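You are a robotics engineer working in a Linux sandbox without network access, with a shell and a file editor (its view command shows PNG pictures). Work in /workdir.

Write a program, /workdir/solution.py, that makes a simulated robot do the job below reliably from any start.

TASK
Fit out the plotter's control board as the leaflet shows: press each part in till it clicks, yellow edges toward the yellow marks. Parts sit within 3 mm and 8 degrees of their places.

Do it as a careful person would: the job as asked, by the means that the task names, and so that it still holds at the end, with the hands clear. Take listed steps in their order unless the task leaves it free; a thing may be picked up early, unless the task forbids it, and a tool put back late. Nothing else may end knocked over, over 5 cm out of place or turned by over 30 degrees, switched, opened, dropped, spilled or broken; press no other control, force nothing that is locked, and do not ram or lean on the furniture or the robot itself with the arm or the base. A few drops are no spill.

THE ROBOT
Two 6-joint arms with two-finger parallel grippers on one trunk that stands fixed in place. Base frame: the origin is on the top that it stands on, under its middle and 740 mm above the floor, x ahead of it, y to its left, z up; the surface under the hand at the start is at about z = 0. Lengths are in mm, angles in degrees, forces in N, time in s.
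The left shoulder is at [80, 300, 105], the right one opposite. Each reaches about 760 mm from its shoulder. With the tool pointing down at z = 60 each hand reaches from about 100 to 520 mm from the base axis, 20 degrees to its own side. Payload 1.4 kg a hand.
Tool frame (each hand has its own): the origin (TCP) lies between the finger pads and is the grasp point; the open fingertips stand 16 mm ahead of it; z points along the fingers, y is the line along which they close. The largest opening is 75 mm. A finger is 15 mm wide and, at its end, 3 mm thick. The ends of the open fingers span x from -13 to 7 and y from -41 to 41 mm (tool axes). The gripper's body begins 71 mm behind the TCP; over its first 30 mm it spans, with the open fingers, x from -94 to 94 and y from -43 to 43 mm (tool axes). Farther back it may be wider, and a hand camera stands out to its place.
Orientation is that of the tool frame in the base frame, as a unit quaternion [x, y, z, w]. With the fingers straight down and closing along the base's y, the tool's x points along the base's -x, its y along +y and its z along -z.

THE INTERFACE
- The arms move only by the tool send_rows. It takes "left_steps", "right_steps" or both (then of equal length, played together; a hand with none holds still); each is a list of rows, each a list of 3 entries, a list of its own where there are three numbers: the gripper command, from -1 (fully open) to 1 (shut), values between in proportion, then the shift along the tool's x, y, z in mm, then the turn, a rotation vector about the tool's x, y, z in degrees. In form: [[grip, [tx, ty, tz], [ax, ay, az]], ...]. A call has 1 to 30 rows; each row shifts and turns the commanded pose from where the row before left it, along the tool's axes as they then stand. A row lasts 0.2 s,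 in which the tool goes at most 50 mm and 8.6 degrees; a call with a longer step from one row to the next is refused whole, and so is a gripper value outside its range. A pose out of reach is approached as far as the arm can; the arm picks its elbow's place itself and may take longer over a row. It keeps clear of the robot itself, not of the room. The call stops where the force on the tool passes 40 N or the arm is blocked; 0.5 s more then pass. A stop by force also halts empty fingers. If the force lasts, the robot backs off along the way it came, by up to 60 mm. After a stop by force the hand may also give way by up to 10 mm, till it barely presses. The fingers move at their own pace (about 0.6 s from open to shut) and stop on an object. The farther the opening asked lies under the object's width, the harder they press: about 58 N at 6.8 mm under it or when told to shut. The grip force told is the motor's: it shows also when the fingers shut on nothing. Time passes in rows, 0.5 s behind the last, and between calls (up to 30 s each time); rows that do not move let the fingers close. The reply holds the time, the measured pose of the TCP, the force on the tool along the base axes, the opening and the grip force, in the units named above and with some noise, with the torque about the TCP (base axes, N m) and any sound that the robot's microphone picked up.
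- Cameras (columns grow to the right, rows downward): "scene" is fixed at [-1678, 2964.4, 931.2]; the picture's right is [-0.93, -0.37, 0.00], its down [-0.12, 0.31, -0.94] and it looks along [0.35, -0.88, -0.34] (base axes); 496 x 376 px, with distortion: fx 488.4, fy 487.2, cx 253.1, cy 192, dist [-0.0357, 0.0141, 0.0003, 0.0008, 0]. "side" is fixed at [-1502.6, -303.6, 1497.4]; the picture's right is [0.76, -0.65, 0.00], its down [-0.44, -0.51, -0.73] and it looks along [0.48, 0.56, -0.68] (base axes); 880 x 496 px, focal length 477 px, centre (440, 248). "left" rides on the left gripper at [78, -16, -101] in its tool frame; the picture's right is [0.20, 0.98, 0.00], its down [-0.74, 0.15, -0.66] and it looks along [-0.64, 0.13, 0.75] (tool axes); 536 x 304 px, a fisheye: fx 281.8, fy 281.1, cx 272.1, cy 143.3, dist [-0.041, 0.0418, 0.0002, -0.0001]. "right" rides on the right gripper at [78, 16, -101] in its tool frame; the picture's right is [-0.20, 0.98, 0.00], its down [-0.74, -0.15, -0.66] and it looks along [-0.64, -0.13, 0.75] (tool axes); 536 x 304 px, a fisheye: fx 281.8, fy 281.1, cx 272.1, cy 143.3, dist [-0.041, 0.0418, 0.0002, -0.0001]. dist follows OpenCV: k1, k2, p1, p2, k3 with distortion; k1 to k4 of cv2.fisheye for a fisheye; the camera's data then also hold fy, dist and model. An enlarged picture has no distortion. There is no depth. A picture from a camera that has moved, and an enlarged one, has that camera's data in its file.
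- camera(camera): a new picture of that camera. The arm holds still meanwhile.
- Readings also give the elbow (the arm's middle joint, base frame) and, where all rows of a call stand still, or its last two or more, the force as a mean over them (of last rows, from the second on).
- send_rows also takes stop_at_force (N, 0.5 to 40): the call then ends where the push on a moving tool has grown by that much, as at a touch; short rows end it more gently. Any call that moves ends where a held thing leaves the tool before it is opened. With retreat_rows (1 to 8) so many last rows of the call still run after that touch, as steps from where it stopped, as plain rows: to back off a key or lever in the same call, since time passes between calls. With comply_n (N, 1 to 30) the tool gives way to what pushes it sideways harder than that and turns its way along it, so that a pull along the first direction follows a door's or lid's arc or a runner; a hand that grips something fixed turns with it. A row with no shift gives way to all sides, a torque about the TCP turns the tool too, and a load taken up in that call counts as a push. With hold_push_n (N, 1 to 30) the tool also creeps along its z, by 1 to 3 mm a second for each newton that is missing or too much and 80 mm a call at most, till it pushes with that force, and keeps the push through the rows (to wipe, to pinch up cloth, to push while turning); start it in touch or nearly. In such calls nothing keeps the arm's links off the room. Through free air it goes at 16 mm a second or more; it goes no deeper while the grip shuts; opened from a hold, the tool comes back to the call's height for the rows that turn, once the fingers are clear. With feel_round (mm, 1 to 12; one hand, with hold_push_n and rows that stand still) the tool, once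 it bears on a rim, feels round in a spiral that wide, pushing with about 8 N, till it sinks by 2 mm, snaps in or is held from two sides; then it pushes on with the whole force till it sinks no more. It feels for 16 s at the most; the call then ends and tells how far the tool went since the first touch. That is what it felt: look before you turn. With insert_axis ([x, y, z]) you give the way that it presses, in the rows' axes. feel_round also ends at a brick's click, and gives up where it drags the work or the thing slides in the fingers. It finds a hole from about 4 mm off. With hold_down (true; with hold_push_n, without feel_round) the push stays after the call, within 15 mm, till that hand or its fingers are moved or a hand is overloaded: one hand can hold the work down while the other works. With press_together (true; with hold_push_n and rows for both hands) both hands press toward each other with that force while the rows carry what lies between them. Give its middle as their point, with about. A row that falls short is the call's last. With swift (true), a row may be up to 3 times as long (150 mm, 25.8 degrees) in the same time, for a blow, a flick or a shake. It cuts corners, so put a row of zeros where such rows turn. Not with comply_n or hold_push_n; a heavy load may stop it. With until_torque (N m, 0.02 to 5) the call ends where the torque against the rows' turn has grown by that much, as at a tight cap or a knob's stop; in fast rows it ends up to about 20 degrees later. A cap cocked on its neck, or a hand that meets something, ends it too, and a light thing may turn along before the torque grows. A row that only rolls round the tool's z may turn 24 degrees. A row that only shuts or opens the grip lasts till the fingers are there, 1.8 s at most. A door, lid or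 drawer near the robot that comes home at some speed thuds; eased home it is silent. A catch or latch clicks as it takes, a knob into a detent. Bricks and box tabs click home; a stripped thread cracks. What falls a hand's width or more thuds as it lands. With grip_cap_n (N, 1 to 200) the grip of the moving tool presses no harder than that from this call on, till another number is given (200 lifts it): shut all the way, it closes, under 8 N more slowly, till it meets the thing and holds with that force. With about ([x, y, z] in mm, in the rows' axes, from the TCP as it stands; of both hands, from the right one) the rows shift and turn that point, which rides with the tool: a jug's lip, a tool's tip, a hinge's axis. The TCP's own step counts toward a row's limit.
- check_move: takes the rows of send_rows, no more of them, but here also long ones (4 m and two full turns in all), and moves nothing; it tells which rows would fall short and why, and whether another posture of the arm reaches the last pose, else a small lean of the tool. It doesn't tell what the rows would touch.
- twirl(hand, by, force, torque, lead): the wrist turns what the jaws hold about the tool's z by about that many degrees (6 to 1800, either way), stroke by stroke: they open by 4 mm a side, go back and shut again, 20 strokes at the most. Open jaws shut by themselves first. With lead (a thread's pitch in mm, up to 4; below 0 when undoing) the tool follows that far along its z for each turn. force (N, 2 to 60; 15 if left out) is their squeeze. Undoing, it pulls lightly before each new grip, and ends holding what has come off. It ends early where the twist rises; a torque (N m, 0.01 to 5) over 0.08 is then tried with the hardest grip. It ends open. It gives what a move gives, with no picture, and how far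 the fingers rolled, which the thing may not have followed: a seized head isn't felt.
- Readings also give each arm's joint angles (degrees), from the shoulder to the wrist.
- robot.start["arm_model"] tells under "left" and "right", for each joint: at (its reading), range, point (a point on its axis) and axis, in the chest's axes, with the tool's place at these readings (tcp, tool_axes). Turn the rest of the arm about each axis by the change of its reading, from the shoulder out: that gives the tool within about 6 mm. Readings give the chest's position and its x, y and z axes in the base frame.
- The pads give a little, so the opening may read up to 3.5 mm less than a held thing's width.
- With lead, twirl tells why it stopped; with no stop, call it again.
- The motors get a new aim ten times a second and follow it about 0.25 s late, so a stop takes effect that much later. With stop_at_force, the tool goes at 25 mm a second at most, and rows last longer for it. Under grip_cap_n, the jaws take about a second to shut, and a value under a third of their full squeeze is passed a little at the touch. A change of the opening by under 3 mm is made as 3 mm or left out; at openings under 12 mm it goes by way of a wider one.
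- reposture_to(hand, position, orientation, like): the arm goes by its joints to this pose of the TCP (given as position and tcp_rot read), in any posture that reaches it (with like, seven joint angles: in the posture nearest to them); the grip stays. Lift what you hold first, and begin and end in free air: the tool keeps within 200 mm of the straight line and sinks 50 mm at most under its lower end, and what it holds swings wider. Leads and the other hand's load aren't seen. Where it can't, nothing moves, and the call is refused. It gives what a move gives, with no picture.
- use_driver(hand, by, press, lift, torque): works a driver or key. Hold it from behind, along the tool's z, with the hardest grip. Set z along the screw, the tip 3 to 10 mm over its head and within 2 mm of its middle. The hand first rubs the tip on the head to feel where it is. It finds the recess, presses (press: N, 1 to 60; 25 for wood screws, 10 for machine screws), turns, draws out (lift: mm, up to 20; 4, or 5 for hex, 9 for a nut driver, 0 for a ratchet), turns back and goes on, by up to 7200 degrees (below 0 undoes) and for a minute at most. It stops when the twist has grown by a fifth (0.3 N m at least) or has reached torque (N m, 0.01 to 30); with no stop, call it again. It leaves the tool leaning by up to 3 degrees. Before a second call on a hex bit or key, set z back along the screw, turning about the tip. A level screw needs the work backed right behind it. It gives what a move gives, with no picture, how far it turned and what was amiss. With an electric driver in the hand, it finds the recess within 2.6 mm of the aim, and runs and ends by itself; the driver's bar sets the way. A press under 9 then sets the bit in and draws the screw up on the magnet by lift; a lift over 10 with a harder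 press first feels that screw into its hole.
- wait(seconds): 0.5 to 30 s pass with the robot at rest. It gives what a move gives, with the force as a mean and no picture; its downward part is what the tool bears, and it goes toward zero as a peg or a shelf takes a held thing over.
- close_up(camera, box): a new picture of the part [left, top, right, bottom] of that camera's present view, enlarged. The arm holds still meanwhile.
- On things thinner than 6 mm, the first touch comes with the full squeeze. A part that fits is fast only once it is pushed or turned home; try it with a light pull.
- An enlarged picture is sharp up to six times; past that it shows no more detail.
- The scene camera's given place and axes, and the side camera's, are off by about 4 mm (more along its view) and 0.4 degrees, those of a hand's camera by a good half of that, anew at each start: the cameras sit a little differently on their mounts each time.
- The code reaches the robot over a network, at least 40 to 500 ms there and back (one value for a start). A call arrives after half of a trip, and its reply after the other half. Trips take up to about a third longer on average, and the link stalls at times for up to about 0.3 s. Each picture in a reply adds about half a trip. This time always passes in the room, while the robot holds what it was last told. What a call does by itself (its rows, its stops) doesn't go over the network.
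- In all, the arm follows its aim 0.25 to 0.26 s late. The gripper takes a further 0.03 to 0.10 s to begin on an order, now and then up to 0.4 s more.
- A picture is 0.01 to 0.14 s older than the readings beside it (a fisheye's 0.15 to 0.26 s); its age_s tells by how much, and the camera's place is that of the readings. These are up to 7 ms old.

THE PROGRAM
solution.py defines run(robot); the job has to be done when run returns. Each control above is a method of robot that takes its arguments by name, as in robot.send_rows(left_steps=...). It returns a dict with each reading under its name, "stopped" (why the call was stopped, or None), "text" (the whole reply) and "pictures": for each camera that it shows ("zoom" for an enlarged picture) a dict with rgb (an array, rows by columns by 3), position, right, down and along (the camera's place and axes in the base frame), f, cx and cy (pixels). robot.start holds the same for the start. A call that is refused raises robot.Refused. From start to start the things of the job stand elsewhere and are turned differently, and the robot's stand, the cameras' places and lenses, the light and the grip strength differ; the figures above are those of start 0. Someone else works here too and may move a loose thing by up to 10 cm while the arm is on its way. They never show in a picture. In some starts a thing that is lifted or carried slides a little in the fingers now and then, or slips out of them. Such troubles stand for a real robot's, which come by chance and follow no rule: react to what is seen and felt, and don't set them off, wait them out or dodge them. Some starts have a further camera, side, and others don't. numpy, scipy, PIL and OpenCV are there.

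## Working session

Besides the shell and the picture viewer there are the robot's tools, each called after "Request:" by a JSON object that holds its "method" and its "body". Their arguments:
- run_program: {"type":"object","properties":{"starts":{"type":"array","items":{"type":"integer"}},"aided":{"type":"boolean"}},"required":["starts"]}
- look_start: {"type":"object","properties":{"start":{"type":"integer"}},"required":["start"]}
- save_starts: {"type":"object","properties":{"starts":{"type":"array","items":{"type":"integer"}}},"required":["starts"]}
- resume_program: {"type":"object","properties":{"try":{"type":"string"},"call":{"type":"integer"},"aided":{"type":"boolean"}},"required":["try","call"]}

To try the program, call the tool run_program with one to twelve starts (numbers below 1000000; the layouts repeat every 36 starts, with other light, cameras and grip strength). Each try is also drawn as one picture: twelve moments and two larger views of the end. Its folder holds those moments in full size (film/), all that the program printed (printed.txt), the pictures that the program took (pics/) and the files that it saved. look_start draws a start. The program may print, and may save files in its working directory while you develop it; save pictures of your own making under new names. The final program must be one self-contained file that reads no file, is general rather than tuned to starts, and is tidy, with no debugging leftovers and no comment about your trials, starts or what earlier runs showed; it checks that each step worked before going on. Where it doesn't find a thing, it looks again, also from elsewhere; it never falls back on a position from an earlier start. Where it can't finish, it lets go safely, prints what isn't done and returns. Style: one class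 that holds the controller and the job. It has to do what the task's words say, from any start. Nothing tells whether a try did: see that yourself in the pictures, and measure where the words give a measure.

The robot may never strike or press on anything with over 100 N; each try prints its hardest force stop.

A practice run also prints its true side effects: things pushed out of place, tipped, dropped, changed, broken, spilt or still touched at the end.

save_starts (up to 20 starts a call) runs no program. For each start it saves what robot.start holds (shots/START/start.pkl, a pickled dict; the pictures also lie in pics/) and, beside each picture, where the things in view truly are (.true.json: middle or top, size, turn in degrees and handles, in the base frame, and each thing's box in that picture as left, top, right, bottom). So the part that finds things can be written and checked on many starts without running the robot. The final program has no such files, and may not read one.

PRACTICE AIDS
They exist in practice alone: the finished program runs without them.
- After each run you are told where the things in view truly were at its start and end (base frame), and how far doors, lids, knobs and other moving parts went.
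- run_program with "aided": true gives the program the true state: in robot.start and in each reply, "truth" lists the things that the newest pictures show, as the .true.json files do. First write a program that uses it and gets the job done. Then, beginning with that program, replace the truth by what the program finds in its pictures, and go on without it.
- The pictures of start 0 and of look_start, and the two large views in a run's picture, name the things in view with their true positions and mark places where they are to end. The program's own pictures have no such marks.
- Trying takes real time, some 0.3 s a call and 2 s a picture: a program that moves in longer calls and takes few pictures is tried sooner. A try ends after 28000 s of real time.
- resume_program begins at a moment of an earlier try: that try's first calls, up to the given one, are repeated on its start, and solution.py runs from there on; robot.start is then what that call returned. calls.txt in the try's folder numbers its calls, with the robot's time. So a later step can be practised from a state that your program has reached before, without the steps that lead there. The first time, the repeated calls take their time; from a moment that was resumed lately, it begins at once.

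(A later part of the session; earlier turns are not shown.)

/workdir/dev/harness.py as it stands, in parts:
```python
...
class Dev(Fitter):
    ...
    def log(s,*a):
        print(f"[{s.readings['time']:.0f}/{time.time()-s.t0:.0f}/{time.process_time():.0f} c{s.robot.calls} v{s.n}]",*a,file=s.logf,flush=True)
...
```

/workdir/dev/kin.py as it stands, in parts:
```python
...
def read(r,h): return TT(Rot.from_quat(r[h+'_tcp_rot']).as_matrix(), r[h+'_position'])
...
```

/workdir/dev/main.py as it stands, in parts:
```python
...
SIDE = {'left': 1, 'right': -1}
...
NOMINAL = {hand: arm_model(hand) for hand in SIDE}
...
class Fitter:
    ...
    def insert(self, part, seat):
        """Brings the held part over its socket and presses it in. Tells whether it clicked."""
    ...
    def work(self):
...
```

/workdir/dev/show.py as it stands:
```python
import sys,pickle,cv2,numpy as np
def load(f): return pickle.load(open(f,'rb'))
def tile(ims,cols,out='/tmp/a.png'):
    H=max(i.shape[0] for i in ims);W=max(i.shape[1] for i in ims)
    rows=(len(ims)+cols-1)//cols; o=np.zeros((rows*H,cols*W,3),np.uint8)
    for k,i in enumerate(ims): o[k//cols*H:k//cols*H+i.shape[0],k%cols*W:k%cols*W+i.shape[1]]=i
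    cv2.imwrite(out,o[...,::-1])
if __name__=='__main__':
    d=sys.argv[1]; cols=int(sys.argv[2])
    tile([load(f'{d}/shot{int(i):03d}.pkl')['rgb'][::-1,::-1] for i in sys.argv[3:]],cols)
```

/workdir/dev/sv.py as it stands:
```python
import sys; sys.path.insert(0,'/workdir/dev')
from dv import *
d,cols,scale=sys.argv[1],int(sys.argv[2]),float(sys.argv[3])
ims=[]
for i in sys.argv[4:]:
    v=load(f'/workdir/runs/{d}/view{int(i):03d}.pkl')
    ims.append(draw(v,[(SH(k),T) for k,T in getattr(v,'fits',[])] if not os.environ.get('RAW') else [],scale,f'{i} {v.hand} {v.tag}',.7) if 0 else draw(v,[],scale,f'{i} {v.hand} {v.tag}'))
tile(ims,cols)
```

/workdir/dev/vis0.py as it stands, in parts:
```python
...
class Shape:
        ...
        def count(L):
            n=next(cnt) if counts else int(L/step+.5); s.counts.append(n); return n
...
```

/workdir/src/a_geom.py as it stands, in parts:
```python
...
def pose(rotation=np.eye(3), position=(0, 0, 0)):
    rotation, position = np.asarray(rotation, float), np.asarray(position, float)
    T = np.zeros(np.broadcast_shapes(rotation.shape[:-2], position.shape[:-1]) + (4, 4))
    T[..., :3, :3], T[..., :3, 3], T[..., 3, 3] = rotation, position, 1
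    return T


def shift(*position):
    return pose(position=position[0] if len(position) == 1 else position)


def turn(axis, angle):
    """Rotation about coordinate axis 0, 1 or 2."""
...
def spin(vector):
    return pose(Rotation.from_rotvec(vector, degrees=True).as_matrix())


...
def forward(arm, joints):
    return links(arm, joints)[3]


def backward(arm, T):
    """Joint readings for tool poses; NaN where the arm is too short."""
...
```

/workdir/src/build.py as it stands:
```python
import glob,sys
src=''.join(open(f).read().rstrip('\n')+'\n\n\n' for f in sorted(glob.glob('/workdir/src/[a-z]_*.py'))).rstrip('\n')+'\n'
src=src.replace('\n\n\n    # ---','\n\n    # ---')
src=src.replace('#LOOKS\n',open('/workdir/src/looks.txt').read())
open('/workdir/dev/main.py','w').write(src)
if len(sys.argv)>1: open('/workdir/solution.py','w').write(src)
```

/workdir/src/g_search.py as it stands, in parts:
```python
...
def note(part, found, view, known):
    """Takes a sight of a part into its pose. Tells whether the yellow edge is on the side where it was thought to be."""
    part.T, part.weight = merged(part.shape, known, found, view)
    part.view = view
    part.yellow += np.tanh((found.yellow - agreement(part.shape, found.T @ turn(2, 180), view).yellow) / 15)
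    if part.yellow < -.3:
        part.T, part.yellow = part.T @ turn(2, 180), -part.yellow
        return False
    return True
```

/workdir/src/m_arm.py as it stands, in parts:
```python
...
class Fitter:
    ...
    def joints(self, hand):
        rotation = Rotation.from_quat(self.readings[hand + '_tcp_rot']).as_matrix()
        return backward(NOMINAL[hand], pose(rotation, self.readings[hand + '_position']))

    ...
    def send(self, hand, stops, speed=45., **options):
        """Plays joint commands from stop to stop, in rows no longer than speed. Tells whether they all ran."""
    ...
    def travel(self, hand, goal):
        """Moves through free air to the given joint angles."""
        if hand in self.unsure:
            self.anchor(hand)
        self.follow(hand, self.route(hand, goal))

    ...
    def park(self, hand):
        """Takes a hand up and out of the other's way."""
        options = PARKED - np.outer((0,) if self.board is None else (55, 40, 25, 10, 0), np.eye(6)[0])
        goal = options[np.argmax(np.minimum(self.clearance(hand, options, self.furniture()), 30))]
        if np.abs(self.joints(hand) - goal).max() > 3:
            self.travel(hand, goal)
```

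```bash
cd /workdir
cut -c1-170 runs/024_start0/log.txt; for i in 1 2 3 4 5; do echo == $i; grep -h 'study\|cpu' runs/024_start$i/log.txt | cut -d']' -f2- | cut -c9-110; grep -c NONE runs/024_start$i/log.txt; done
```

```text
[58 c35 v15] calibrated [324.7  31.1] 10
[58 c35 v15] search ()
[64 c37 v16] examine [ 200. -111.   12.] ['power plug'] best 0.75 power plug [ 195 -111   13] up[ 0.3 -0.1 -0.9] low -0.7 y0.1 | d[-6  4  7] tilt 90 yaw -20.0
[70 c39 v17]   study ok power plug [ 198 -114    7] up[ 1.  0. -0.] low 1.1 y2.5 | d[-3  1  1] tilt 90 yaw -20.0
[74 c42 v18] examine [266. 174.  12.] ['fuse'] best 1.04 fuse [270 175   3] up[-0. -1.  0.] low 0.9 y0.0 | d[-3  2  1] tilt 87 yaw -68.0
[77 c45 v19] examine [137.  63.  12.] ['knob'] best 1.02 knob [134  68  10] up[ 0. -0. -1.] low 1.1 y0.0 | d[-3  3  1] tilt 0 yaw 102.0
[82 c48 v20] examine [443. 204.  12.] ['stepper'] best 1.19 stepper [440 203  13] up[ 0.  0. -1.] low -0.1 y0.4 | d[0 2 0] tilt 180 yaw 96.0
[82 c49 v21] examine [479. 231.  12.] ['controller'] best 1.12 controller [490 238  12] up[-0. -0.  1.] low 2.7 y1.0 | d[-2  1  3] tilt 0 yaw 74.0
[82 c50 v22]   study ok fuse [273 174   1] up[-0.  1.  0.] low -1.0 y1.0 | d[ 0  1 -1] tilt 87 yaw -68.0
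[96 c53 v23]   study ok stepper [443 201  12] up[-0. -0. -1.] low -1.2 y1.4 | d[ 3  0 -1] tilt 180 yaw 96.0
[96 c54 v24]   study ok controller [495 236   9] up[ 0. -0.  1.] low 0.4 y3.0 | d[ 3 -1  0] tilt 0 yaw 74.0
[103 c57 v25]   study ok knob [137  66   8] up[-0.  0. -1.] low -1.1 y1.0 | d[ 0  1 -1] tilt 0 yaw 102.0
[107 c60 v26] examine [134. 189.  12.] ['stepper'] best 0.90 stepper [130 189  12] up[-0.1 -0.  -1. ] low -1.4 y1.0 | d[ 1  1 -1] tilt 180 yaw 47.0
[112 c63 v27]   study ok stepper [128 190  11] up[-0. -0. -1.] low -1.7 y2.7 | d[-1  2 -2] tilt 180 yaw 47.0
[118 c66 v28] examine [383. 348.  12.] ['stepper'] best 0.60 NONE d[-6 -8  0] tilt 96 yaw -61.0
[124 c69 v29] examine [ 482. -120.   12.] ['display', 'relay'] best 1.05 relay [ 482 -123    9] up[ 1.  0. -0.] low 1.2 y1.0 | d[0 0 1] tilt 90 yaw 90.0
[130 c71 v30]   study ok relay [ 482 -122   10] up[1. 0. 0.] low 1.3 y3.0 | d[0 1 2] tilt 90 yaw 90.0
[135 c73 v31] examine [ 365. -249.   12.] ['motor plug'] best 1.10 motor plug [ 361 -247   12] up[-0.   0.9 -0.4] low 0.7 y1.0 | d[-2  1  0] tilt 90 yaw 179.0
[140 c75 v32] examine [ 500. -210.   12.] ['motor plug'] best 0.82 NONE d[-5  5  5] tilt 90 yaw -147.0
[144 c77 v33]   study ok motor plug [ 361 -249   13] up[-0.  1. -0.] low 5.4 y3.0 | d[-2 -1  1] tilt 90 yaw 179.0
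[149 c79 v34] overlook right [ 368. -344.  317.]
[152 c81 v35] examine [ 500. -210.   12.] ['motor plug'] best 1.08 motor plug [ 505 -217    9] up[-0.  1.  0.] low 2.7 y1.0 | d[ 0 -2  2] tilt 90 yaw -147.0
[156 c83 v36]   study ok motor plug [ 506 -215   10] up[-0.  1.  0.] low 2.9 y3.0 | d[1 0 3] tilt 90 yaw -147.0
[166 c86 v37] overlook left [253. 261. 288.]
[170 c88 v38] examine [419.  39.  12.] ['display'] best 1.26 display [400  38  19] up[-0. -0.  1.] low 10.7 y1.0 | d[-5 -2  0] tilt 0 yaw -113.0
[174 c90 v39]   study ok display [403  38  19] up[-0. -0.  1.] low 10.7 y3.0 | d[-2 -2  0] tilt 0 yaw -113.0
[183 c93 v40] overlook right [ 238. -229.  348.]
[186 c95 v41] examine [ 224. -258.   12.] ['motor plug'] best 0.95 motor plug [ 226 -255    8] up[0.2 1.  0. ] low 0.0 y1.0 | d[2 2 1] tilt 90 yaw 29.0
[190 c97 v42]   study ok motor plug [ 223 -256    7] up[0. 1. 0.] low -0.1 y3.0 | d[-1  1  0] tilt 90 yaw 29.0
[198 c100 v43] examine [395. 366.  12.] ['stepper'] best 0.96 stepper [389 356  17] up[ 1.  -0.  -0.1] low 9.5 y0.4 | d[0 0 5] tilt 96 yaw -61.0
[202 c102 v44]   study ok stepper [389 356  17] up[ 1.  -0.  -0.1] low 9.7 y2.4 | d[0 0 5] tilt 96 yaw -61.0
[202 c102 v44] searched; missing {} holders [0, 1]
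[202 c102 v44] cpu 54 real 215
== 1
 ok power plug [ 336 -244   12] up[ 1.  0. -0.] low 5.6 y1.8 | d[7 0 1] tilt 90 yaw 88.0
 ok motor plug [ 443 -308    7] up[-0.  1.  0.] low 0.5 y3.0 | d[9 1 0] tilt 90 yaw -78.0
 ok display [ 590 -358    9] up[0. 0. 1.] low 0.2 y3.0 | d[ 9 -2  1] tilt 0 yaw -18.0
 ok motor plug [ 463 -232    7] up[-0.  1.  0.] low 0.5 y3.0 | d[10  1  0] tilt 90 yaw 147.0
 ok relay [ 173 -176    7] up[1. 0. 0.] low -1.0 y2.7 | d[ 9  1 -1] tilt 90 yaw -11.0
 ok stepper [464 -14   9] up[-0.  0. -1.] low -4.0 y2.4 | d[11 -1 -4] tilt 180 yaw 110.0
 ok knob [ 489 -129    7] up[-0.  0.  1.] low -1.6 y1.0 | d[ 9  0 -2] tilt 0 yaw 80.0
 ok stepper [161 195  13] up[ 0. -0. -1.] low 0.5 y2.2 | d[13 -1  0] tilt 180 yaw -138.0
 ok motor plug [ 495 -485    7] up[0. 1. 0.] low 0.8 y3.0 | d[10  0  0] tilt 90 yaw -6.0
 ok stepper [349 319  14] up[ 0.  0. -1.] low 0.9 y2.1 | d[14  1  1] tilt 180 yaw 119.0
 ok fuse [474  85   2] up[0. 1. 0.] low -1.0 y1.0 | d[10 -2  0] tilt 87 yaw -132.0
 ok controller [ 388 -159   21] up[-0. -0.  1.] low 12.1 y3.0 | d[11 -2  1] tilt 0 yaw 37.0
real 241
5
== 2
 ok motor plug [ 428 -359    6] up[ 0.  1. -0.] low -0.7 y3.0 | d[-4 -4 -1] tilt 90 yaw 60.0
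 ok power plug [ 365 -251    7] up[1. 0. 0.] low 0.7 y2.4 | d[-4 -3  1] tilt 90 yaw 58.0
 ok motor plug [ 429 -259    6] up[0. 1. 0.] low -1.1 y3.0 | d[-3 -2 -1] tilt 90 yaw 29.0
 ok stepper [192  41  13] up[-0.1  0.1 -1. ] low -0.8 y1.9 | d[-6 -2  0] tilt 180 yaw -26.0
 ok stepper [312 342  13] up[-0. -0. -1.] low 0.5 y2.7 | d[-2  0  0] tilt 180 yaw -81.0
 ok fuse [427  98   3] up[ 0. -1.  0.] low 0.4 y1.0 | d[-3 -2  1] tilt 87 yaw -128.0
 ok motor plug [310 -10  22] up[ 0. -0.  1.] low 9.9 y3.0 | d[-4 -2  1] tilt 0 yaw 119.0
 ok display [450 -66   6] up[-0. -0.  1.] low -2.1 y3.0 | d[-5 -3 -2] tilt 0 yaw 164.0
 ok controller [152 -68   9] up[-0.  0.  1.] low 0.1 y3.0 | d[-4 -4  0] tilt 0 yaw 172.0
 ok knob [ 340 -450    9] up[-0.  0. -1.] low 0.4 y1.0 | d[-6 -7  0] tilt 0 yaw -78.0
 ok relay [ 224 -257   14] up[ 1.   0.2 -0.1] low 1.5 y2.1 | d[-5 -3 -1] tilt 97 yaw 82.0
 ok stepper [298 -55  22] up[0.1 0.  1. ] low 8.2 y3.0 | d[-3 -2 -1] tilt 0 yaw 70.0
real 289
13
== 3
 ok stepper [233 184  11] up[ 0. -0. -1.] low -1.5 y1.6 | d[ 3  3 -2] tilt 180 yaw -49.0
 ok knob [466 133   7] up[-0. -0.  1.] low -1.4 y1.0 | d[ 4  4 -2] tilt 0 yaw 111.0
 ok controller [298 192   8] up[0. 0. 1.] low -0.6 y3.0 | d[ 5  3 -1] tilt 0 yaw 95.0
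 ok motor plug [ 415 -327    9] up[0. 1. 0.] low 2.1 y3.0 | d[2 4 2] tilt 90 yaw 6.0
 ok motor plug [308 -58  23] up[ 0. -0.  1.] low 10.5 y3.0 | d[1 4 2] tilt 0 yaw 27.0
 ok motor plug [ 465 -155    5] up[-0.  1. -0.] low -1.8 y3.0 | d[ 3  3 -2] tilt 90 yaw 176.0
 ok power plug [447  44   5] up[1. 0. 0.] low -1.0 y3.0 | d[ 2  7 -1] tilt 90 yaw -70.0
 ok stepper [439 384  11] up[ 0.  0. -1.] low -1.6 y1.9 | d[ 2  6 -2] tilt 180 yaw 147.0
 ok relay [ 400 -148    7] up[ 1. -0.  0.] low -1.1 y3.0 | d[ 2  5 -1] tilt 90 yaw 11.0
 ok display [ 351 -130    8] up[0. 0. 1.] low 0.1 y3.0 | d[2 4 0] tilt 0 yaw -106.0
 ok stepper [346 165  12] up[ 0.9 -0.  -0.4] low 1.9 y2.7 | d[2 5 1] tilt 116 yaw 89.0
real 266
4
== 4
 ok display [163 200   9] up[-0. -0.  1.] low 0.8 y3.0 | d[-8  3  1] tilt 0 yaw -78.0
 ok motor plug [439 125   8] up[-0.  1. -0.] low 1.6 y3.0 | d[-7  4  1] tilt 90 yaw -108.0
 ok relay [503 185   7] up[ 1.  0. -0.] low -0.9 y3.0 | d[-5  3 -1] tilt 90 yaw 128.0
 ok power plug [489 114   7] up[1. 0. 0.] low 0.6 y2.5 | d[-6  4  1] tilt 90 yaw 151.0
 ok motor plug [451  36   7] up[0. 1. 0.] low 0.6 y3.0 | d[-9  2  0] tilt 90 yaw 170.0
 ok motor plug [501  27   6] up[-0.  1.  0.] low -0.8 y3.0 | d[-8  5 -1] tilt 90 yaw 54.0
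 ok knob [447 237   9] up[-0. -0.  1.] low -0.1 y1.0 | d[-8  3  0] tilt 0 yaw -16.0
 ok stepper [497 345  12] up[-0.  0. -1.] low -1.0 y2.4 | d[-8  2 -1] tilt 180 yaw 175.0
 ok stepper [398 451  13] up[-0.  0. -1.] low 0.0 y2.3 | d[-8  1  0] tilt 180 yaw 31.0
 ok controller [ 83 613  13] up[ 0. -0.  1.] low 3.4 y3.0 | d[-8 -3  4] tilt 0 yaw -74.0
 ok fuse [267 545  10] up[-0.  1.  0.] low 7.2 y1.0 | d[-8 -1  3] tilt 87 yaw -80.0
 ok stepper [225 412  14] up[ 1.   0.  -0.1] low 6.0 y2.9 | d[-7  1  2] tilt 96 yaw -67.0
real 267
8
== 5
 ok knob [ 493 -413    5] up[0. 0. 1.] low -3.5 y1.0 | d[ 2  0 -4] tilt 0 yaw 157.0
 ok motor plug [ 348 -315    8] up[-0.   1.   0.3] low 1.1 y3.0 | d[0 1 1] tilt 72 yaw -133.0
 ok power plug [ 497 -265    6] up[ 1. -0. -0.] low -0.7 y2.2 | d[1 0 0] tilt 90 yaw 42.0
 ok relay [ 428 -236    6] up[ 1. -0. -0.] low -1.7 y2.1 | d[ 2  0 -2] tilt 90 yaw -165.0
 ok stepper [134 -10  11] up[-0.1 -0.1 -1. ] low -2.2 y0.1 | d[-2 -2 -2] tilt 180 yaw -40.0
 ok display [ 187 -157    8] up[-0.  0.  1.] low -0.2 y3.0 | d[-1  0  0] tilt 0 yaw 156.0
 ok stepper [455 -83  11] up[ 0.  0. -1.] low -1.8 y2.1 | d[ 1  0 -2] tilt 180 yaw 42.0
 ok stepper [487 -66  11] up[-0.  0. -1.] low -1.4 y1.8 | d[-1  1 -2] tilt 180 yaw -80.0
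 ok motor plug [ 353 -166   22] up[ 0. -0.  1.] low 9.7 y3.0 | d[0 2 1] tilt 0 yaw -120.0
 ok motor plug [ 313 -596    8] up[-0.   1.  -0.3] low -1.9 y3.0 | d[ 3 -4  1] tilt 90 yaw 154.0
 ok fuse [490 -93   4] up[-0. -1.  0.] low 1.4 y1.0 | d[3 0 2] tilt 87 yaw 160.0
 ok controller [394  65  20] up[0. 0. 1.] low 10.6 y3.0 | d[-1 -1  1] tilt 2 yaw 166.0
real 229
3
```

```bash
cd /workdir; python3 - <<'E'
def sub(f,a,b,n=1):
    s=open(f).read(); assert s.count(a)>=1,(f,a); open(f,'w').write(s.replace(a,b) if n==0 else s.replace(a,b,n))
sub('src/g_search.py',"    part.view = view\n","    part.view = view\n    if part.kind == 'knob' and not part.hand and part.T[2, 2] < -.7:\n        part.T = part.T @ shift(0, 0, 17.5) @ turn(0, 180)\n")
E
cat > dev/run_full.py <<'E'
import sys; sys.path.insert(0,'/workdir/dev')
from harness import *
def run(robot):
    f=Dev(robot)
    try: f.work()
    finally:
        f.log('END cpu %.0f real %.0f'%(time.process_time(),time.time()-f.t0))
        print('fitted',sorted(p.step for p in f.parts if p.step is not None))
E
python3 src/build.py; cp dev/run_full.py solution.py; grep -v study runs/024_start3/log.txt | tail -22 | cut -c1-140
```

```text
[160 c76 v35] examine [ 398. -150.   12.] ['display', 'relay'] best 0.80 relay [ 400 -147    6] up[ 1. -0.  0.] low -2.3 y1.0 | d[ 2  6 -2] 
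[176 c82 v37] overlook right [ 422. -422.  283.]
[179 c84 v38] examine [ 335. -297.   12.] ['stepper'] best 0.41 NONE d[  -9 -457    1] tilt 116 yaw 89.0
[182 c86 v39] overlook right [ 402. -229.  320.]
[185 c88 v40] examine [ 353. -120.   12.] ['display'] best 1.25 display [ 352 -129    9] up[0. 0. 1.] low 0.2 y1.0 | d[3 5 1] tilt 0 yaw -10
[195 c93 v42] overlook right [294. 145. 303.]
[199 c96 v43] overlook right [ 491. -249.  402.]
[206 c99 v44] examine [353. 168.  12.] ['stepper'] best 1.20 stepper [347 165  10] up[ 0.9 -0.  -0.4] low -0.3 y1.0 | d[ 3  5 -1] tilt 116 y
[223 c105 v46] overlook left [381. 189. 341.]
[226 c107 v47] examine [161. 300.  12.] ['fuse'] best 0.45 NONE d[13  0 10] tilt 87 yaw 87.0
[231 c109 v48] overlook left [175.  -8. 372.]
[234 c111 v49] examine [161. 300.  12.] ['fuse'] best 0.55 NONE d[13  0 10] tilt 87 yaw 87.0
[242 c114 v50] overlook right [ 514. -112.  366.]
[251 c117 v51] overlook left [495. 345. 360.]
[254 c119 v52] overlook left [420.   0. 345.]
[256 c121 v53] overlook left [383. -68. 311.]
[259 c123 v54] overlook left [471. 286. 321.]
[270 c127 v55] overlook right [177. 138. 330.]
[273 c130 v56] overlook right [ 473. -212.  278.]
[282 c133 v57] overlook right [390.  -6. 320.]
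[282 c133 v57] searched; missing {'fuse': 1} holders [0, 1]
[282 c133 v57] cpu 62 real 266
```

Request:
{"method": "run_program", "body": {"starts": [0,1,4,5], "aided": true}}

```text
start 0: the program ran to its end; ended at 1743 s after 929 calls; force stops 2, the hardest at 40 N; side effects: board motor1 is still touched; picture: runs/025_start0/film.png
truly, at the start (base frame, mm): controller module middle [492.0, 237.0, 9.0], turned 74.0 degrees; display module middle [405.0, 40.0, 19.0], turned -113.0 degrees; stepper driver module middle [389.0, 356.0, 12.0], turned -61.0 degrees; stepper driver module middle [440.0, 201.0, 13.0], turned 96.0 degrees; purple fuse middle [273.0, 173.0, 2.0], turned -68.0 degrees; relay middle [482.0, -123.0, 8.0], turned 90.0 degrees; motor plug middle [363.0, -248.0, 12.0], turned 179.0 degrees; motor plug middle [505.0, -215.0, 7.0], turned -147.0 degrees; motor plug middle [224.0, -257.0, 7.0], turned 29.0 degrees; parts holder middle [341.0, 334.0, 8.0], turned -96.0 degrees; parts holder middle [334.0, -214.0, 8.0], turned -92.0 degrees; leaflet middle [658.0, 79.0, 133.0], turned -91.0 degrees
truly, at the end (base frame, mm): controller module middle [447.0, 305.0, 9.0], turned 92.0 degrees; display module middle [406.0, 40.0, 17.0], turned -113.0 degrees; stepper driver module middle [389.0, 356.0, 12.0], turned -61.0 degrees; stepper driver module middle [211.0, 256.0, 13.0], turned 74.0 degrees; stepper driver module middle [129.0, 188.0, 13.0], turned 47.0 degrees; purple fuse middle [273.0, 173.0, 2.0], turned -68.0 degrees; relay middle [330.0, -60.0, 37.0], turned -91.0 degrees; motor plug middle [377.0, 65.0, 32.0], turned -90.0 degrees; motor plug middle [187.0, 454.0, 210.0], turned -42.0 degrees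; motor plug middle [377.0, 110.0, 31.0], turned -90.0 degrees; parts holder middle [341.0, 334.0, 8.0], turned -96.0 degrees; parts holder middle [334.0, -214.0, 8.0], turned -92.0 degrees
fitted [6, 7, 8]

start 1: the program ran to its end; ended at 3560 s after 1723 calls; force stops 0; side effects: board driver0 on the floor; board power0 is still touched; picture: runs/025_start1/film.png
truly, at the start (base frame, mm): controller module middle [377.0, -157.0, 20.0], turned 37.0 degrees; display module middle [581.0, -356.0, 8.0], turned -18.0 degrees; stepper driver module middle [335.0, 318.0, 13.0], turned 119.0 degrees; stepper driver module middle [453.0, -13.0, 13.0], turned 110.0 degrees; purple fuse middle [464.0, 87.0, 2.0], turned -132.0 degrees; relay middle [164.0, -177.0, 8.0], turned -11.0 degrees; motor plug middle [453.0, -233.0, 7.0], turned 147.0 degrees; motor plug middle [434.0, -309.0, 7.0], turned -78.0 degrees; motor plug middle [485.0, -485.0, 7.0], turned -6.0 degrees; power plug middle [329.0, -244.0, 11.0], turned 88.0 degrees; menu knob middle [480.0, -129.0, 9.0], turned 80.0 degrees; parts holder middle [315.0, -390.0, 8.0], turned -90.0 degrees; parts holder middle [315.0, 150.0, 8.0], turned -90.0 degrees; leaflet middle [647.0, -30.0, 133.0], turned -93.0 degrees
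truly, at the end (base frame, mm): controller module middle [377.0, -157.0, 20.0], turned 37.0 degrees; display module middle [142.0, -129.0, 8.0], turned 76.0 degrees; purple fuse middle [464.0, 87.0, 2.0], turned -132.0 degrees; relay middle [164.0, -177.0, 8.0], turned -11.0 degrees; motor plug middle [377.0, -130.0, 32.0], turned -89.0 degrees; motor plug middle [434.0, -309.0, 7.0], turned -78.0 degrees; motor plug middle [377.0, -40.0, 31.0], turned -90.0 degrees; power plug middle [182.0, -449.0, 218.0], turned 134.0 degrees; menu knob middle [480.0, -129.0, 9.0], turned 80.0 degrees; parts holder middle [315.0, -390.0, 8.0], turned -90.0 degrees; parts holder middle [315.0, 150.0, 8.0], turned -90.0 degrees
fitted [2, 3, 7, 9]

start 4: the program ran to its end; ended at 1693 s after 836 calls; force stops 0; side effects: board fuse0 is still touched; picture: runs/025_start4/film.png
truly, at the start (base frame, mm): stepper driver module middle [505.0, 343.0, 13.0], turned 175.0 degrees; stepper driver module middle [232.0, 411.0, 12.0], turned -67.0 degrees; stepper driver module middle [406.0, 450.0, 13.0], turned 31.0 degrees; purple fuse middle [275.0, 546.0, 7.0], turned -80.0 degrees; relay middle [508.0, 182.0, 8.0], turned 128.0 degrees; motor plug middle [446.0, 121.0, 7.0], turned -108.0 degrees; motor plug middle [509.0, 22.0, 7.0], turned 54.0 degrees; motor plug middle [460.0, 34.0, 7.0], turned 170.0 degrees; power plug middle [495.0, 110.0, 6.0], turned 151.0 degrees; menu knob middle [455.0, 234.0, 9.0], turned -16.0 degrees; parts holder middle [255.0, 467.0, 8.0], turned -108.0 degrees; leaflet middle [664.0, 245.0, 133.0], turned -90.0 degrees; parts holder middle [315.0, -40.0, 8.0], turned -90.0 degrees
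truly, at the end (base frame, mm): controller module middle [283.0, 296.0, 31.0], turned -90.0 degrees; display module middle [285.0, 218.0, 29.0], turned -90.0 degrees; stepper driver module middle [505.0, 343.0, 13.0], turned 175.0 degrees; stepper driver module middle [162.0, 534.0, 13.0], turned 124.0 degrees; stepper driver module middle [406.0, 450.0, 13.0], turned 31.0 degrees; purple fuse middle [184.0, 461.0, 219.0], turned -38.0 degrees; relay middle [508.0, 182.0, 8.0], turned 128.0 degrees; motor plug middle [446.0, 121.0, 7.0], turned -108.0 degrees; motor plug middle [509.0, 22.0, 7.0], turned 54.0 degrees; motor plug middle [460.0, 34.0, 7.0], turned 170.0 degrees; power plug middle [495.0, 110.0, 6.0], turned 151.0 degrees; menu knob middle [455.0, 234.0, 9.0], turned -16.0 degrees; parts holder middle [255.0, 467.0, 8.0], turned -108.0 degrees; parts holder middle [315.0, -40.0, 8.0], turned -90.0 degrees
fitted [0, 1]

start 5: the program ran to its end; ended at 631 s after 399 calls; force stops 1, the hardest at 40 N; side effects: board relay0 is still touched; picture: runs/025_start5/film.png
truly, at the start (base frame, mm): controller module middle [395.0, 66.0, 19.0], turned 166.0 degrees; display module middle [188.0, -157.0, 8.0], turned 156.0 degrees; stepper driver module middle [454.0, -83.0, 13.0], turned 42.0 degrees; stepper driver module middle [488.0, -67.0, 13.0], turned -80.0 degrees; purple fuse middle [487.0, -93.0, 2.0], turned 160.0 degrees; relay middle [426.0, -236.0, 8.0], turned -165.0 degrees; motor plug middle [348.0, -316.0, 7.0], turned -133.0 degrees; motor plug middle [353.0, -168.0, 21.0], turned -120.0 degrees; motor plug middle [310.0, -592.0, 7.0], turned 154.0 degrees; power plug middle [496.0, -265.0, 6.0],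 turned 42.0 degrees; menu knob middle [491.0, -413.0, 9.0], turned 157.0 degrees; parts holder middle [315.0, -440.0, 8.0], turned -90.0 degrees; parts holder middle [377.0, 128.0, 8.0], turned -61.0 degrees; leaflet middle [638.0, -139.0, 133.0], turned -85.0 degrees
truly, at the end (base frame, mm): controller module middle [449.0, -374.0, 24.0], turned -159.0 degrees; display module middle [285.0, -182.0, 29.0], turned -90.0 degrees; stepper driver module middle [454.0, -83.0, 13.0], turned 42.0 degrees; stepper driver module middle [488.0, -67.0, 13.0], turned -80.0 degrees; purple fuse middle [487.0, -93.0, 2.0], turned 160.0 degrees; relay middle [247.0, 363.0, 203.0], turned 18.0 degrees; motor plug middle [348.0, -316.0, 7.0], turned -133.0 degrees; motor plug middle [353.0, -168.0, 21.0], turned -120.0 degrees; motor plug middle [310.0, -592.0, 7.0], turned 154.0 degrees; power plug middle [496.0, -265.0, 6.0], turned 42.0 degrees; menu knob middle [491.0, -413.0, 9.0], turned 157.0 degrees; parts holder middle [315.0, -440.0, 8.0], turned -90.0 degrees; parts holder middle [395.0, -335.0, 24.0], turned -25.0 degrees
fitted [1]
```

```bash
cd /workdir; for i in 0 1 4 5; do echo == $i; grep -h SETBACK runs/025_start$i/log.txt | cut -d']' -f2- | cut -c1-150 | sort | uniq -c | sort -rn | head -8; done; sed -n '/searched/,$p' runs/025_start0/log.txt | cut -c1-190 | head -60
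```

```text
== 0
     35    SETBACK the part does not sit in the fingers as it should ['advance', 'pass_on', 'hand_over', 'inspect']
     24    SETBACK there is no place to lay the part ['advance', 'set_aside']
     11    SETBACK the fuse can not be taken ['advance']
     10    SETBACK the socket is not to be seen ['advance', 'insert', 'sight_seat']
      3    SETBACK the part has left the fingers ['advance', 'insert', 'check_hold']
      3    SETBACK the fingers did not shut on the part ['advance', 'take', 'clasp']
      3    SETBACK the arm was stopped on its way ['advance', 'insert', 'travel', 'follow']
      2    SETBACK the arm was stopped on its way ['advance', 'set_aside', 'travel', 'follow']
== 1
     18    SETBACK there is no place to lay the part ['advance', 'set_aside']
     12    SETBACK the fuse can not be taken ['advance']
     12    SETBACK no stepper is to be found ['advance']
      6    SETBACK there is no free way for the arm ['advance', 'take', 'travel', 'route']
      6    SETBACK the part is not where it was ['advance', 'take', 'track']
      5    SETBACK the part is not where it was ['advance', 'pass_on', 'hand_over', 'track']
      4    SETBACK the part has left the fingers ['advance', 'insert', 'check_hold']
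      3    SETBACK the arm was stopped on its way ['advance', 'insert', 'travel', 'follow']
== 4
     82    SETBACK there is no place to lay the part ['advance', 'set_aside']
== 5
     60    SETBACK there is no place to lay the part ['advance', 'set_aside']
     35    SETBACK the part does not sit in the fingers as it should ['advance', 'pass_on', 'hand_over', 'inspect']
     20    SETBACK the socket is not to be seen ['advance', 'insert', 'sight_seat']
     11    SETBACK the fuse can not be taken ['advance']
      1    SETBACK the part does not sit in the fingers as it should ['advance', 'take', 'inspect']
[235 c108 v50] searched; missing {} holders [0, 1]
[235 c108 v50] STEP 0 controller cpu 59 real 197
[235 c108 v50]   take left controller [492 236  10] up[0. 0. 1.] low 1.4 y3.0 | d[ 0 -1  1] tilt 0 yaw 74.0 w 18.5 cost 13 down -1.00
[247 c112 v51]     track fit 0.74 col 0.82 yel 77 sh 1.00 n430 [-1.1 -1.7  0.5 -0.4  0.1 -0. ]
[249 c114 v52]     track fit 0.69 col 0.58 yel 71 sh 1.00 n372 [-0.   0.1 -0.5  0.   1.2  0. ]
[254 c118 v52]     clasp w 17.2/18.5 err [-0.   0.2 -0.4  0.1  0.2  0.1]
[256 c120 v53]     inspect fit 0.66 col 0.62 yel 24 sh 0.74 n314 [-2.  -0.3 -0.5  0.1  1.5 -0.6] y6.0
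[256 c120 v53] STEP 0 controller cpu 60 real 211
[256 c120 v53]   insert left controller down -1.00
[262 c122 v54]     seat 0.84 [-0.6  0.4  0.   0.1 -0.  -0.2]
[262 c123 v55]     inspect fit 0.68 col 0.64 yel 20 sh 0.75 n314 [ 0.7 -0.1 -0.5  0.2 -1.8 -0. ] y7.0
[264 c125 v56]     seat 0.85 [ 0.2  0.5 -0.4  0.   0.   0. ]
[273 c131 v56]     push 8  [-0.7  0.9  9.4  0.1  0.2 -0.1] -> [-0.1 -0.3  8.3 -0.2 -0.3 -0.1] F [1.0, -2.6, 8.3]
[273 c132 v56]   >> the left tool went since the first touch: [-0.6, -0.2, -0.2]
[290 c132 v56]     push 12 {'feel_round': 4} [-0.1 -0.3  8.3 -0.2 -0.3 -0.1] -> [-0.7 -0.1  7.9 -0.2 -1.2  0.2] F [-2.0, 1.2, 8.6]
[292 c134 v56]   inserted False
[292 c134 v56] STEP 0 controller cpu 61 real 241
[292 c134 v56]   insert left controller down -1.00
[293 c136 v57]     seat 0.83 [-0.3  1.   1.2 -0.1 -0.1  0.1]
[293 c137 v58]     inspect fit 0.69 col 0.64 yel 21 sh 0.75 n312 [ 0.1 -0.  -0.2  0.1 -0.2  0.1] y8.0
[295 c139 v59]     seat 0.84 [ 0.2  0.5 -1.5  0.1  0.1 -0.1]
[304 c145 v59]     push 8  [-0.1  0.6 10.1  0.1  0.3  0.1] -> [ 0.1  0.   8.9 -0.5 -0.1  0.1] F [1.2, -4.0, 7.9]
[304 c146 v59]   >> the left tool went since the first touch: [-0.4, -0.2, 0.0]
[320 c146 v59]     push 12 {'feel_round': 4} [ 0.1  0.   8.9 -0.5 -0.1  0.1] -> [-0.8 -1.5  8.2 -0.2 -2.8 -0.6] F [-1.3, 0.9, 9.7]
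[323 c148 v59]   inserted False
[323 c148 v59] STEP 0 controller cpu 62 real 269
[323 c148 v59]   insert left controller down -1.00
[324 c150 v60]     seat 0.83 [-0.9  1.2 -0.   0.1  0.  -0.2]
[324 c151 v61]     inspect fit 0.69 col 0.63 yel 21 sh 0.75 n312 [ 0.1 -0.  -0.1  0.1  0.2  0. ] y9.0
[326 c153 v62]     seat 0.84 [ 0.8  0.2 -0.2 -0.   0.   0.1]
[334 c159 v62]     push 8  [ 0.  -0.3 11.5 -0.1  0.2 -0. ] -> [ 2.1 -2.8  9.  -0.9 -0.7 -0. ] F [2.7, -3.4, 9.3]
[334 c160 v62]   >> the left tool went since the first touch: [-0.4, 0.2, 0.1]
[351 c160 v62]     push 12 {'feel_round': 4} [ 2.1 -2.8  9.  -0.9 -0.7 -0. ] -> [ 2.  -3.1  8.5 -0.7 -2.8  0.2] F [-0.3, -1.0, 9.1]
[353 c162 v62]   inserted False
[353 c162 v62] STEP 0 controller cpu 62 real 295
[353 c162 v62]   insert left controller down -1.00
[354 c164 v63]     seat 0.83 [-0.9  1.2  0.2  0.1  0.  -0.2]
[354 c165 v64]     inspect fit 0.68 col 0.65 yel 22 sh 0.75 n308 [ 0.  -0.   0.   0.1  0.4  0. ] y10.0
[356 c167 v65]     seat 0.85 [ 0.6 -0.1 -0.6 -0.   0.   0.1]
[365 c173 v65]     push 8  [-0.1  1.7 10.9  0.2  0.2  0.2] -> [0.1 1.6 8.7 0.1 0.1 0.3] F [0.8, -3.0, 7.8]
[365 c174 v65]   >> the left tool went since the first touch: [0.2, -0.1, 0.0]
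[382 c174 v65]     push 12 {'feel_round': 4} [0.1 1.6 8.7 0.1 0.1 0.3] -> [0.5 1.5 8.4 0.2 0.6 0.4] F [-3.1, 0.2, 9.1]
[384 c176 v65]   inserted False
[384 c176 v65] STEP 0 controller cpu 63 real 324
[384 c176 v65]   insert left controller down -1.00
[385 c178 v66]     seat 0.83 [-0.7  1.   0.2  0.1  0.  -0.2]
[385 c179 v67]     inspect fit 0.69 col 0.64 yel 21 sh 0.75 n304 [-0.   0.  -0.   0.  -0.2  0. ] y11.0
[387 c181 v68]     seat 0.84 [ 0.2 -0.  -0.5  0.  -0.   0. ]
[396 c187 v68]     push 8  [ 0.5  0.6  9.9 -0.  -0.1  0.2] -> [ 0.7  0.4  8.4 -0.3 -0.5  0.2] F [1.6, -3.1, 8.9]
[396 c188 v68]   >> the left tool went since the first touch: [-0.4, 0.0, 0.1]
[413 c188 v68]     push 12 {'feel_round': 4} [ 0.7  0.4  8.4 -0.3 -0.5  0.2] -> [ 0.6  0.5  8.2 -0.5 -2.3 -0.5] F [-2.3, 1.3, 8.8]
[415 c190 v68]   inserted False
[415 c190 v68] STEP 0 controller cpu 63 real 353
[415 c190 v68]   insert left controller down -1.00
[416 c192 v69]     seat 0.84 [ 0.1  1.9 -0.1  0.   0.   0. ]
[416 c193 v70]     inspect fit 0.70 col 0.65 yel 21 sh 0.75 n307 [-0.   0.   0.   0.   0.2  0. ] y12.0
[418 c195 v71]     seat 0.84 [ 0.2 -0.1 -0.2  0.   0.   0. ]
[427 c201 v71]     push 8  [ 0.2  0.1 10.4  0.1 -0.1 -0.1] -> [ 0.6  0.   8.6  0.1 -0.6  0.1] F [1.7, -3.3, 8.6]
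[427 c202 v71]   >> the left tool went since the first touch: [-0.1, 0.1, 0.3]
[443 c202 v71]     push 12 {'feel_round': 4} [ 0.6  0.   8.6  0.1 -0.6  0.1] -> [ 0.8  0.2  8.6 -0.6 -2.5  0.1] F [-0.2, -1.7, 10.3]
```

```bash
cd /workdir; python3 dev/sv.py 025_start0 3 1 52 55 56; cp /tmp/a.png /tmp/b.png; RAW=1 python3 dev/sv.py 025_start0 3 1 52 55 56; python3 - <<'E'
import cv2,numpy as np
cv2.imwrite('/tmp/a.png',np.vstack([cv2.imread('/tmp/b.png'),cv2.imread('/tmp/a.png')]))
E
```

```text
(no output)
```

View /tmp/a.png

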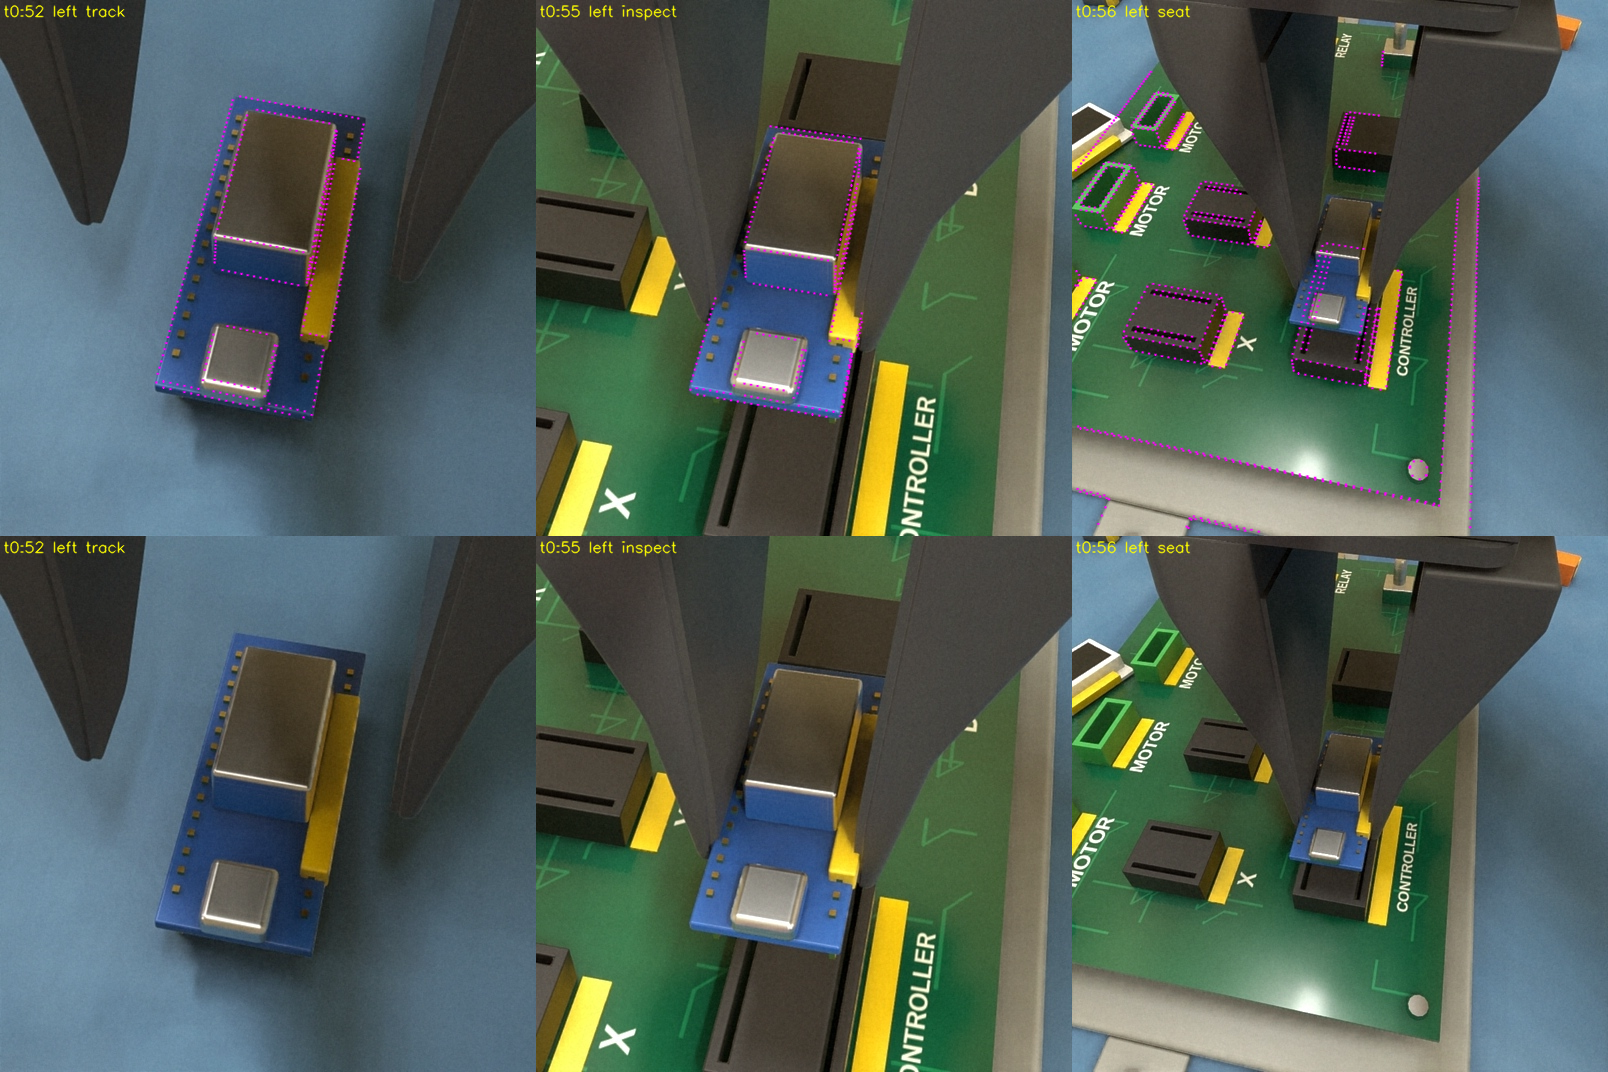

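```bash
cd /workdir; cat > dev/mv.py <<'E'
import sys; sys.path.insert(0,'/workdir/dev')
from dv import *
def moves(d): return stream(f'/workdir/runs/{d}/moves.pkl')
def J(r,h): return backward(NOMINAL[h],pose(Rotation.from_quat(r[h+'_tcp_rot']).as_matrix(),r[h+'_position']))
def after(c,h,k):
    T=forward(NOMINAL[h],c[h])
    for g,t,a in k[h+'_steps']: T=T@pose(spin(a)[:3,:3],t)
    return backward(NOMINAL[h],T)
if __name__=='__main__':
    a,b=int(sys.argv[2]),int(sys.argv[3]); prev=None
    for n,name,k,r,c in moves(sys.argv[1]):
        if a<=n<=b:
            for h in SIDE:
                if h+'_steps' in k: print(n,h[0],len(k[h+'_steps']),'dcmd',after(c,h,k)-c[h],'dq',J(r,h)-J(prev,h),'lead',after(c,h,k)-J(r,h),'Fz',r[h+'_force'][2],r['stopped'] or '')
            if name!='send_rows': print(n,name)
        prev=r
E
python3 dev/mv.py 025_start0 124 130; python3 dev/mv.py 025_start0 147 158;  python3 dev/mv.py 025_start0 166 172
```

```text
124 l 4 dcmd [ 0.95  3.17  3.17 -4.22  1.45  1.24] dq [ 1.    2.31  2.82 -4.    1.66  1.01] lead [-0.    0.72  0.18 -0.28  0.23 -0.17] Fz 0.9 
126 l 2 dcmd [-0.46  0.28  0.91 -1.17 -0.59 -0.64] dq [-0.21  0.2   1.09 -1.2  -0.23 -0.53] lead [-0.26  0.8   0.   -0.25 -0.13 -0.27] Fz 1.0 
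127 l 2 dcmd [-0.06  0.35 -0.59  0.    0.5   0.  ] dq [ 0.05  0.58 -0.11 -0.12  0.21 -0.1 ] lead [-0.37  0.56 -0.48 -0.14  0.16 -0.17] Fz -0.2 
128 l 2 dcmd [-0.11 -1.11 -0.24  0.48 -0.49  0.51] dq [-0.17 -0.04 -0.34  0.37 -0.23  0.31] lead [-0.3  -0.51 -0.38 -0.03 -0.1   0.03] Fz -0.6 
129 l 2 dcmd [ 0.51 -0.2   0.73 -0.39  0.49 -0.42] dq [ 0.24 -0.26  0.09 -0.05  0.13 -0.25] lead [-0.04 -0.45  0.26 -0.37  0.26 -0.14] Fz 0.1 
130 l 2 dcmd [-0.28  0.83 -0.   -0.17  0.    0.  ] dq [-0.2   0.13  0.33 -0.34 -0.   -0.03] lead [-0.12  0.25 -0.07 -0.2   0.27 -0.11] Fz 0.9 
147 reposture_to
148 l 3 dcmd [-1.65  1.37 -5.5   6.57 -2.32 -1.18] dq [-1.5   0.65 -4.55  5.75 -2.43 -1.04] lead [-0.18  0.77 -0.85  0.64 -0.24 -0.24] Fz -0.2 
149 l 2 dcmd [ 0.49 -1.21 -3.07  3.49  0.54  0.72] dq [ 0.27  0.01 -3.49  3.73  0.21  0.19] lead [ 0.05 -0.45 -0.42  0.4   0.09  0.29] Fz -0.9 
152 l 3 dcmd [-0.14  1.47  5.5  -6.19 -0.31 -0.5 ] dq [-0.12  0.57  4.38 -5.18 -0.1   0.12] lead [ 0.03  0.45  0.7  -0.61 -0.12 -0.33] Fz 1.0 
154 l 2 dcmd [-0.22  0.4   0.72 -1.12  0.01 -0.21] dq [-0.13  0.26  1.17 -1.44 -0.11 -0.13] lead [-0.06  0.58  0.24 -0.29 -0.   -0.41] Fz 1.1 
155 l 2 dcmd [ 0.25  0.13 -0.59  0.    0.32 -0.11] dq [ 0.13  0.43 -0.06  0.09  0.09 -0.35] lead [ 0.06  0.28 -0.29 -0.37  0.23 -0.18] Fz -0.2 
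156 l 2 dcmd [-0.28 -0.9  -0.05 -0.09  0.    0.62] dq [-0.13 -0.14  0.05 -0.14  0.01  0.35] lead [-0.1  -0.48 -0.39 -0.32  0.22  0.09] Fz -1.3 
157 l 2 dcmd [ 0.28 -0.16 -0.1   0.57  0.   -0.42] dq [ 0.15  0.01 -0.03  0.02  0.11 -0.18] lead [ 0.04 -0.66 -0.47  0.23  0.11 -0.15] Fz -1.0 
158 l 2 dcmd [-0.28 -0.29 -0.07  0.1  -0.49 -0.  ] dq [-0.19 -0.09 -0.32  0.28 -0.34 -0.03] lead [-0.06 -0.86 -0.22  0.05 -0.05 -0.12] Fz -1.6 
166 l 3 dcmd [-0.25  1.15  5.56 -6.24 -0.69 -0.61] dq [ 0.02 -0.1   5.39 -6.2  -0.06  0.01] lead [-0.12  0.26  0.12 -0.02 -0.28 -0.3 ] Fz 1.4 
168 l 2 dcmd [-0.23  0.68  0.8  -1.22 -0.13 -0.16] dq [-0.2   0.56  0.61 -0.95 -0.13 -0.04] lead [-0.14  0.38  0.31 -0.29 -0.28 -0.42] Fz 1.1 
169 l 2 dcmd [ 0.34 -0.76 -0.6   0.    0.   -0.12] dq [ 0.13 -0.1   0.04 -0.19 -0.22 -0.36] lead [ 0.07 -0.28 -0.33 -0.1  -0.07 -0.19] Fz -0.7 
170 l 2 dcmd [-0.28  0.63 -0.08  0.48  0.53  0.63] dq [-0.05  0.01 -0.02  0.04  0.46  0.28] lead [-0.17  0.33 -0.39  0.34  0.01  0.17] Fz -1.0 
171 l 2 dcmd [-0.03  0.13 -0.06  0.14 -0.49  0.  ] dq [-0.03  0.16 -0.18  0.11 -0.35  0.13] lead [-0.16  0.3  -0.27  0.37 -0.13  0.04] Fz 0.4 
172 l 2 dcmd [ 0.   -0.76  0.63  0.03  0.49 -0.42] dq [-0.21 -0.07  0.08  0.33  0.1  -0.2 ] lead [ 0.04 -0.39  0.28  0.06  0.26 -0.18] Fz -1.3 
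```

```bash
cd /workdir; cat > solution.py <<'E'
import sys; sys.path.insert(0,'/workdir/dev')
from harness import *
np.set_printoptions(precision=2)
def run(robot):
    f=Dev(robot); h='left'; f.park('right')
    q=backward(NOMINAL[h],shift(300,100,120)@turn(2,-30)@turn(1,180))
    f.travel(h,q)
    def show(w): f.log(w,'lead',f.command[h]-f.joints(h),'q',f.joints(h)-q)
    def wait(n,t=.5):
        for i in range(n): f.readings=f.robot.wait(seconds=t); show('  wait')
    show('arrived'); wait(3); wait(2,3)
    f.send(h,[f.command[h]+1]); show('+1'); wait(3); wait(1,3)
    for i in range(4): f.send(h,[f.command[h]+.1]); show('+.1')
    wait(2)
    for i in range(7): f.send(h,[f.command[h]-.2]); show('-.2')
    wait(3); wait(1,3)
    for rep in range(3):
        c=q+.0*rep
        f.send(h,[c+(3 if rep%2 else -3)]); 
        f.send(h,[c+a*np.ones(6) for a in (1,1,-.8,-.8,.6,.6,-.45,-.45,.33,.33,-.22,-.22,.12,.12,0,0)]); show('dither'); wait(2)
E
```

```text
(no output)
```

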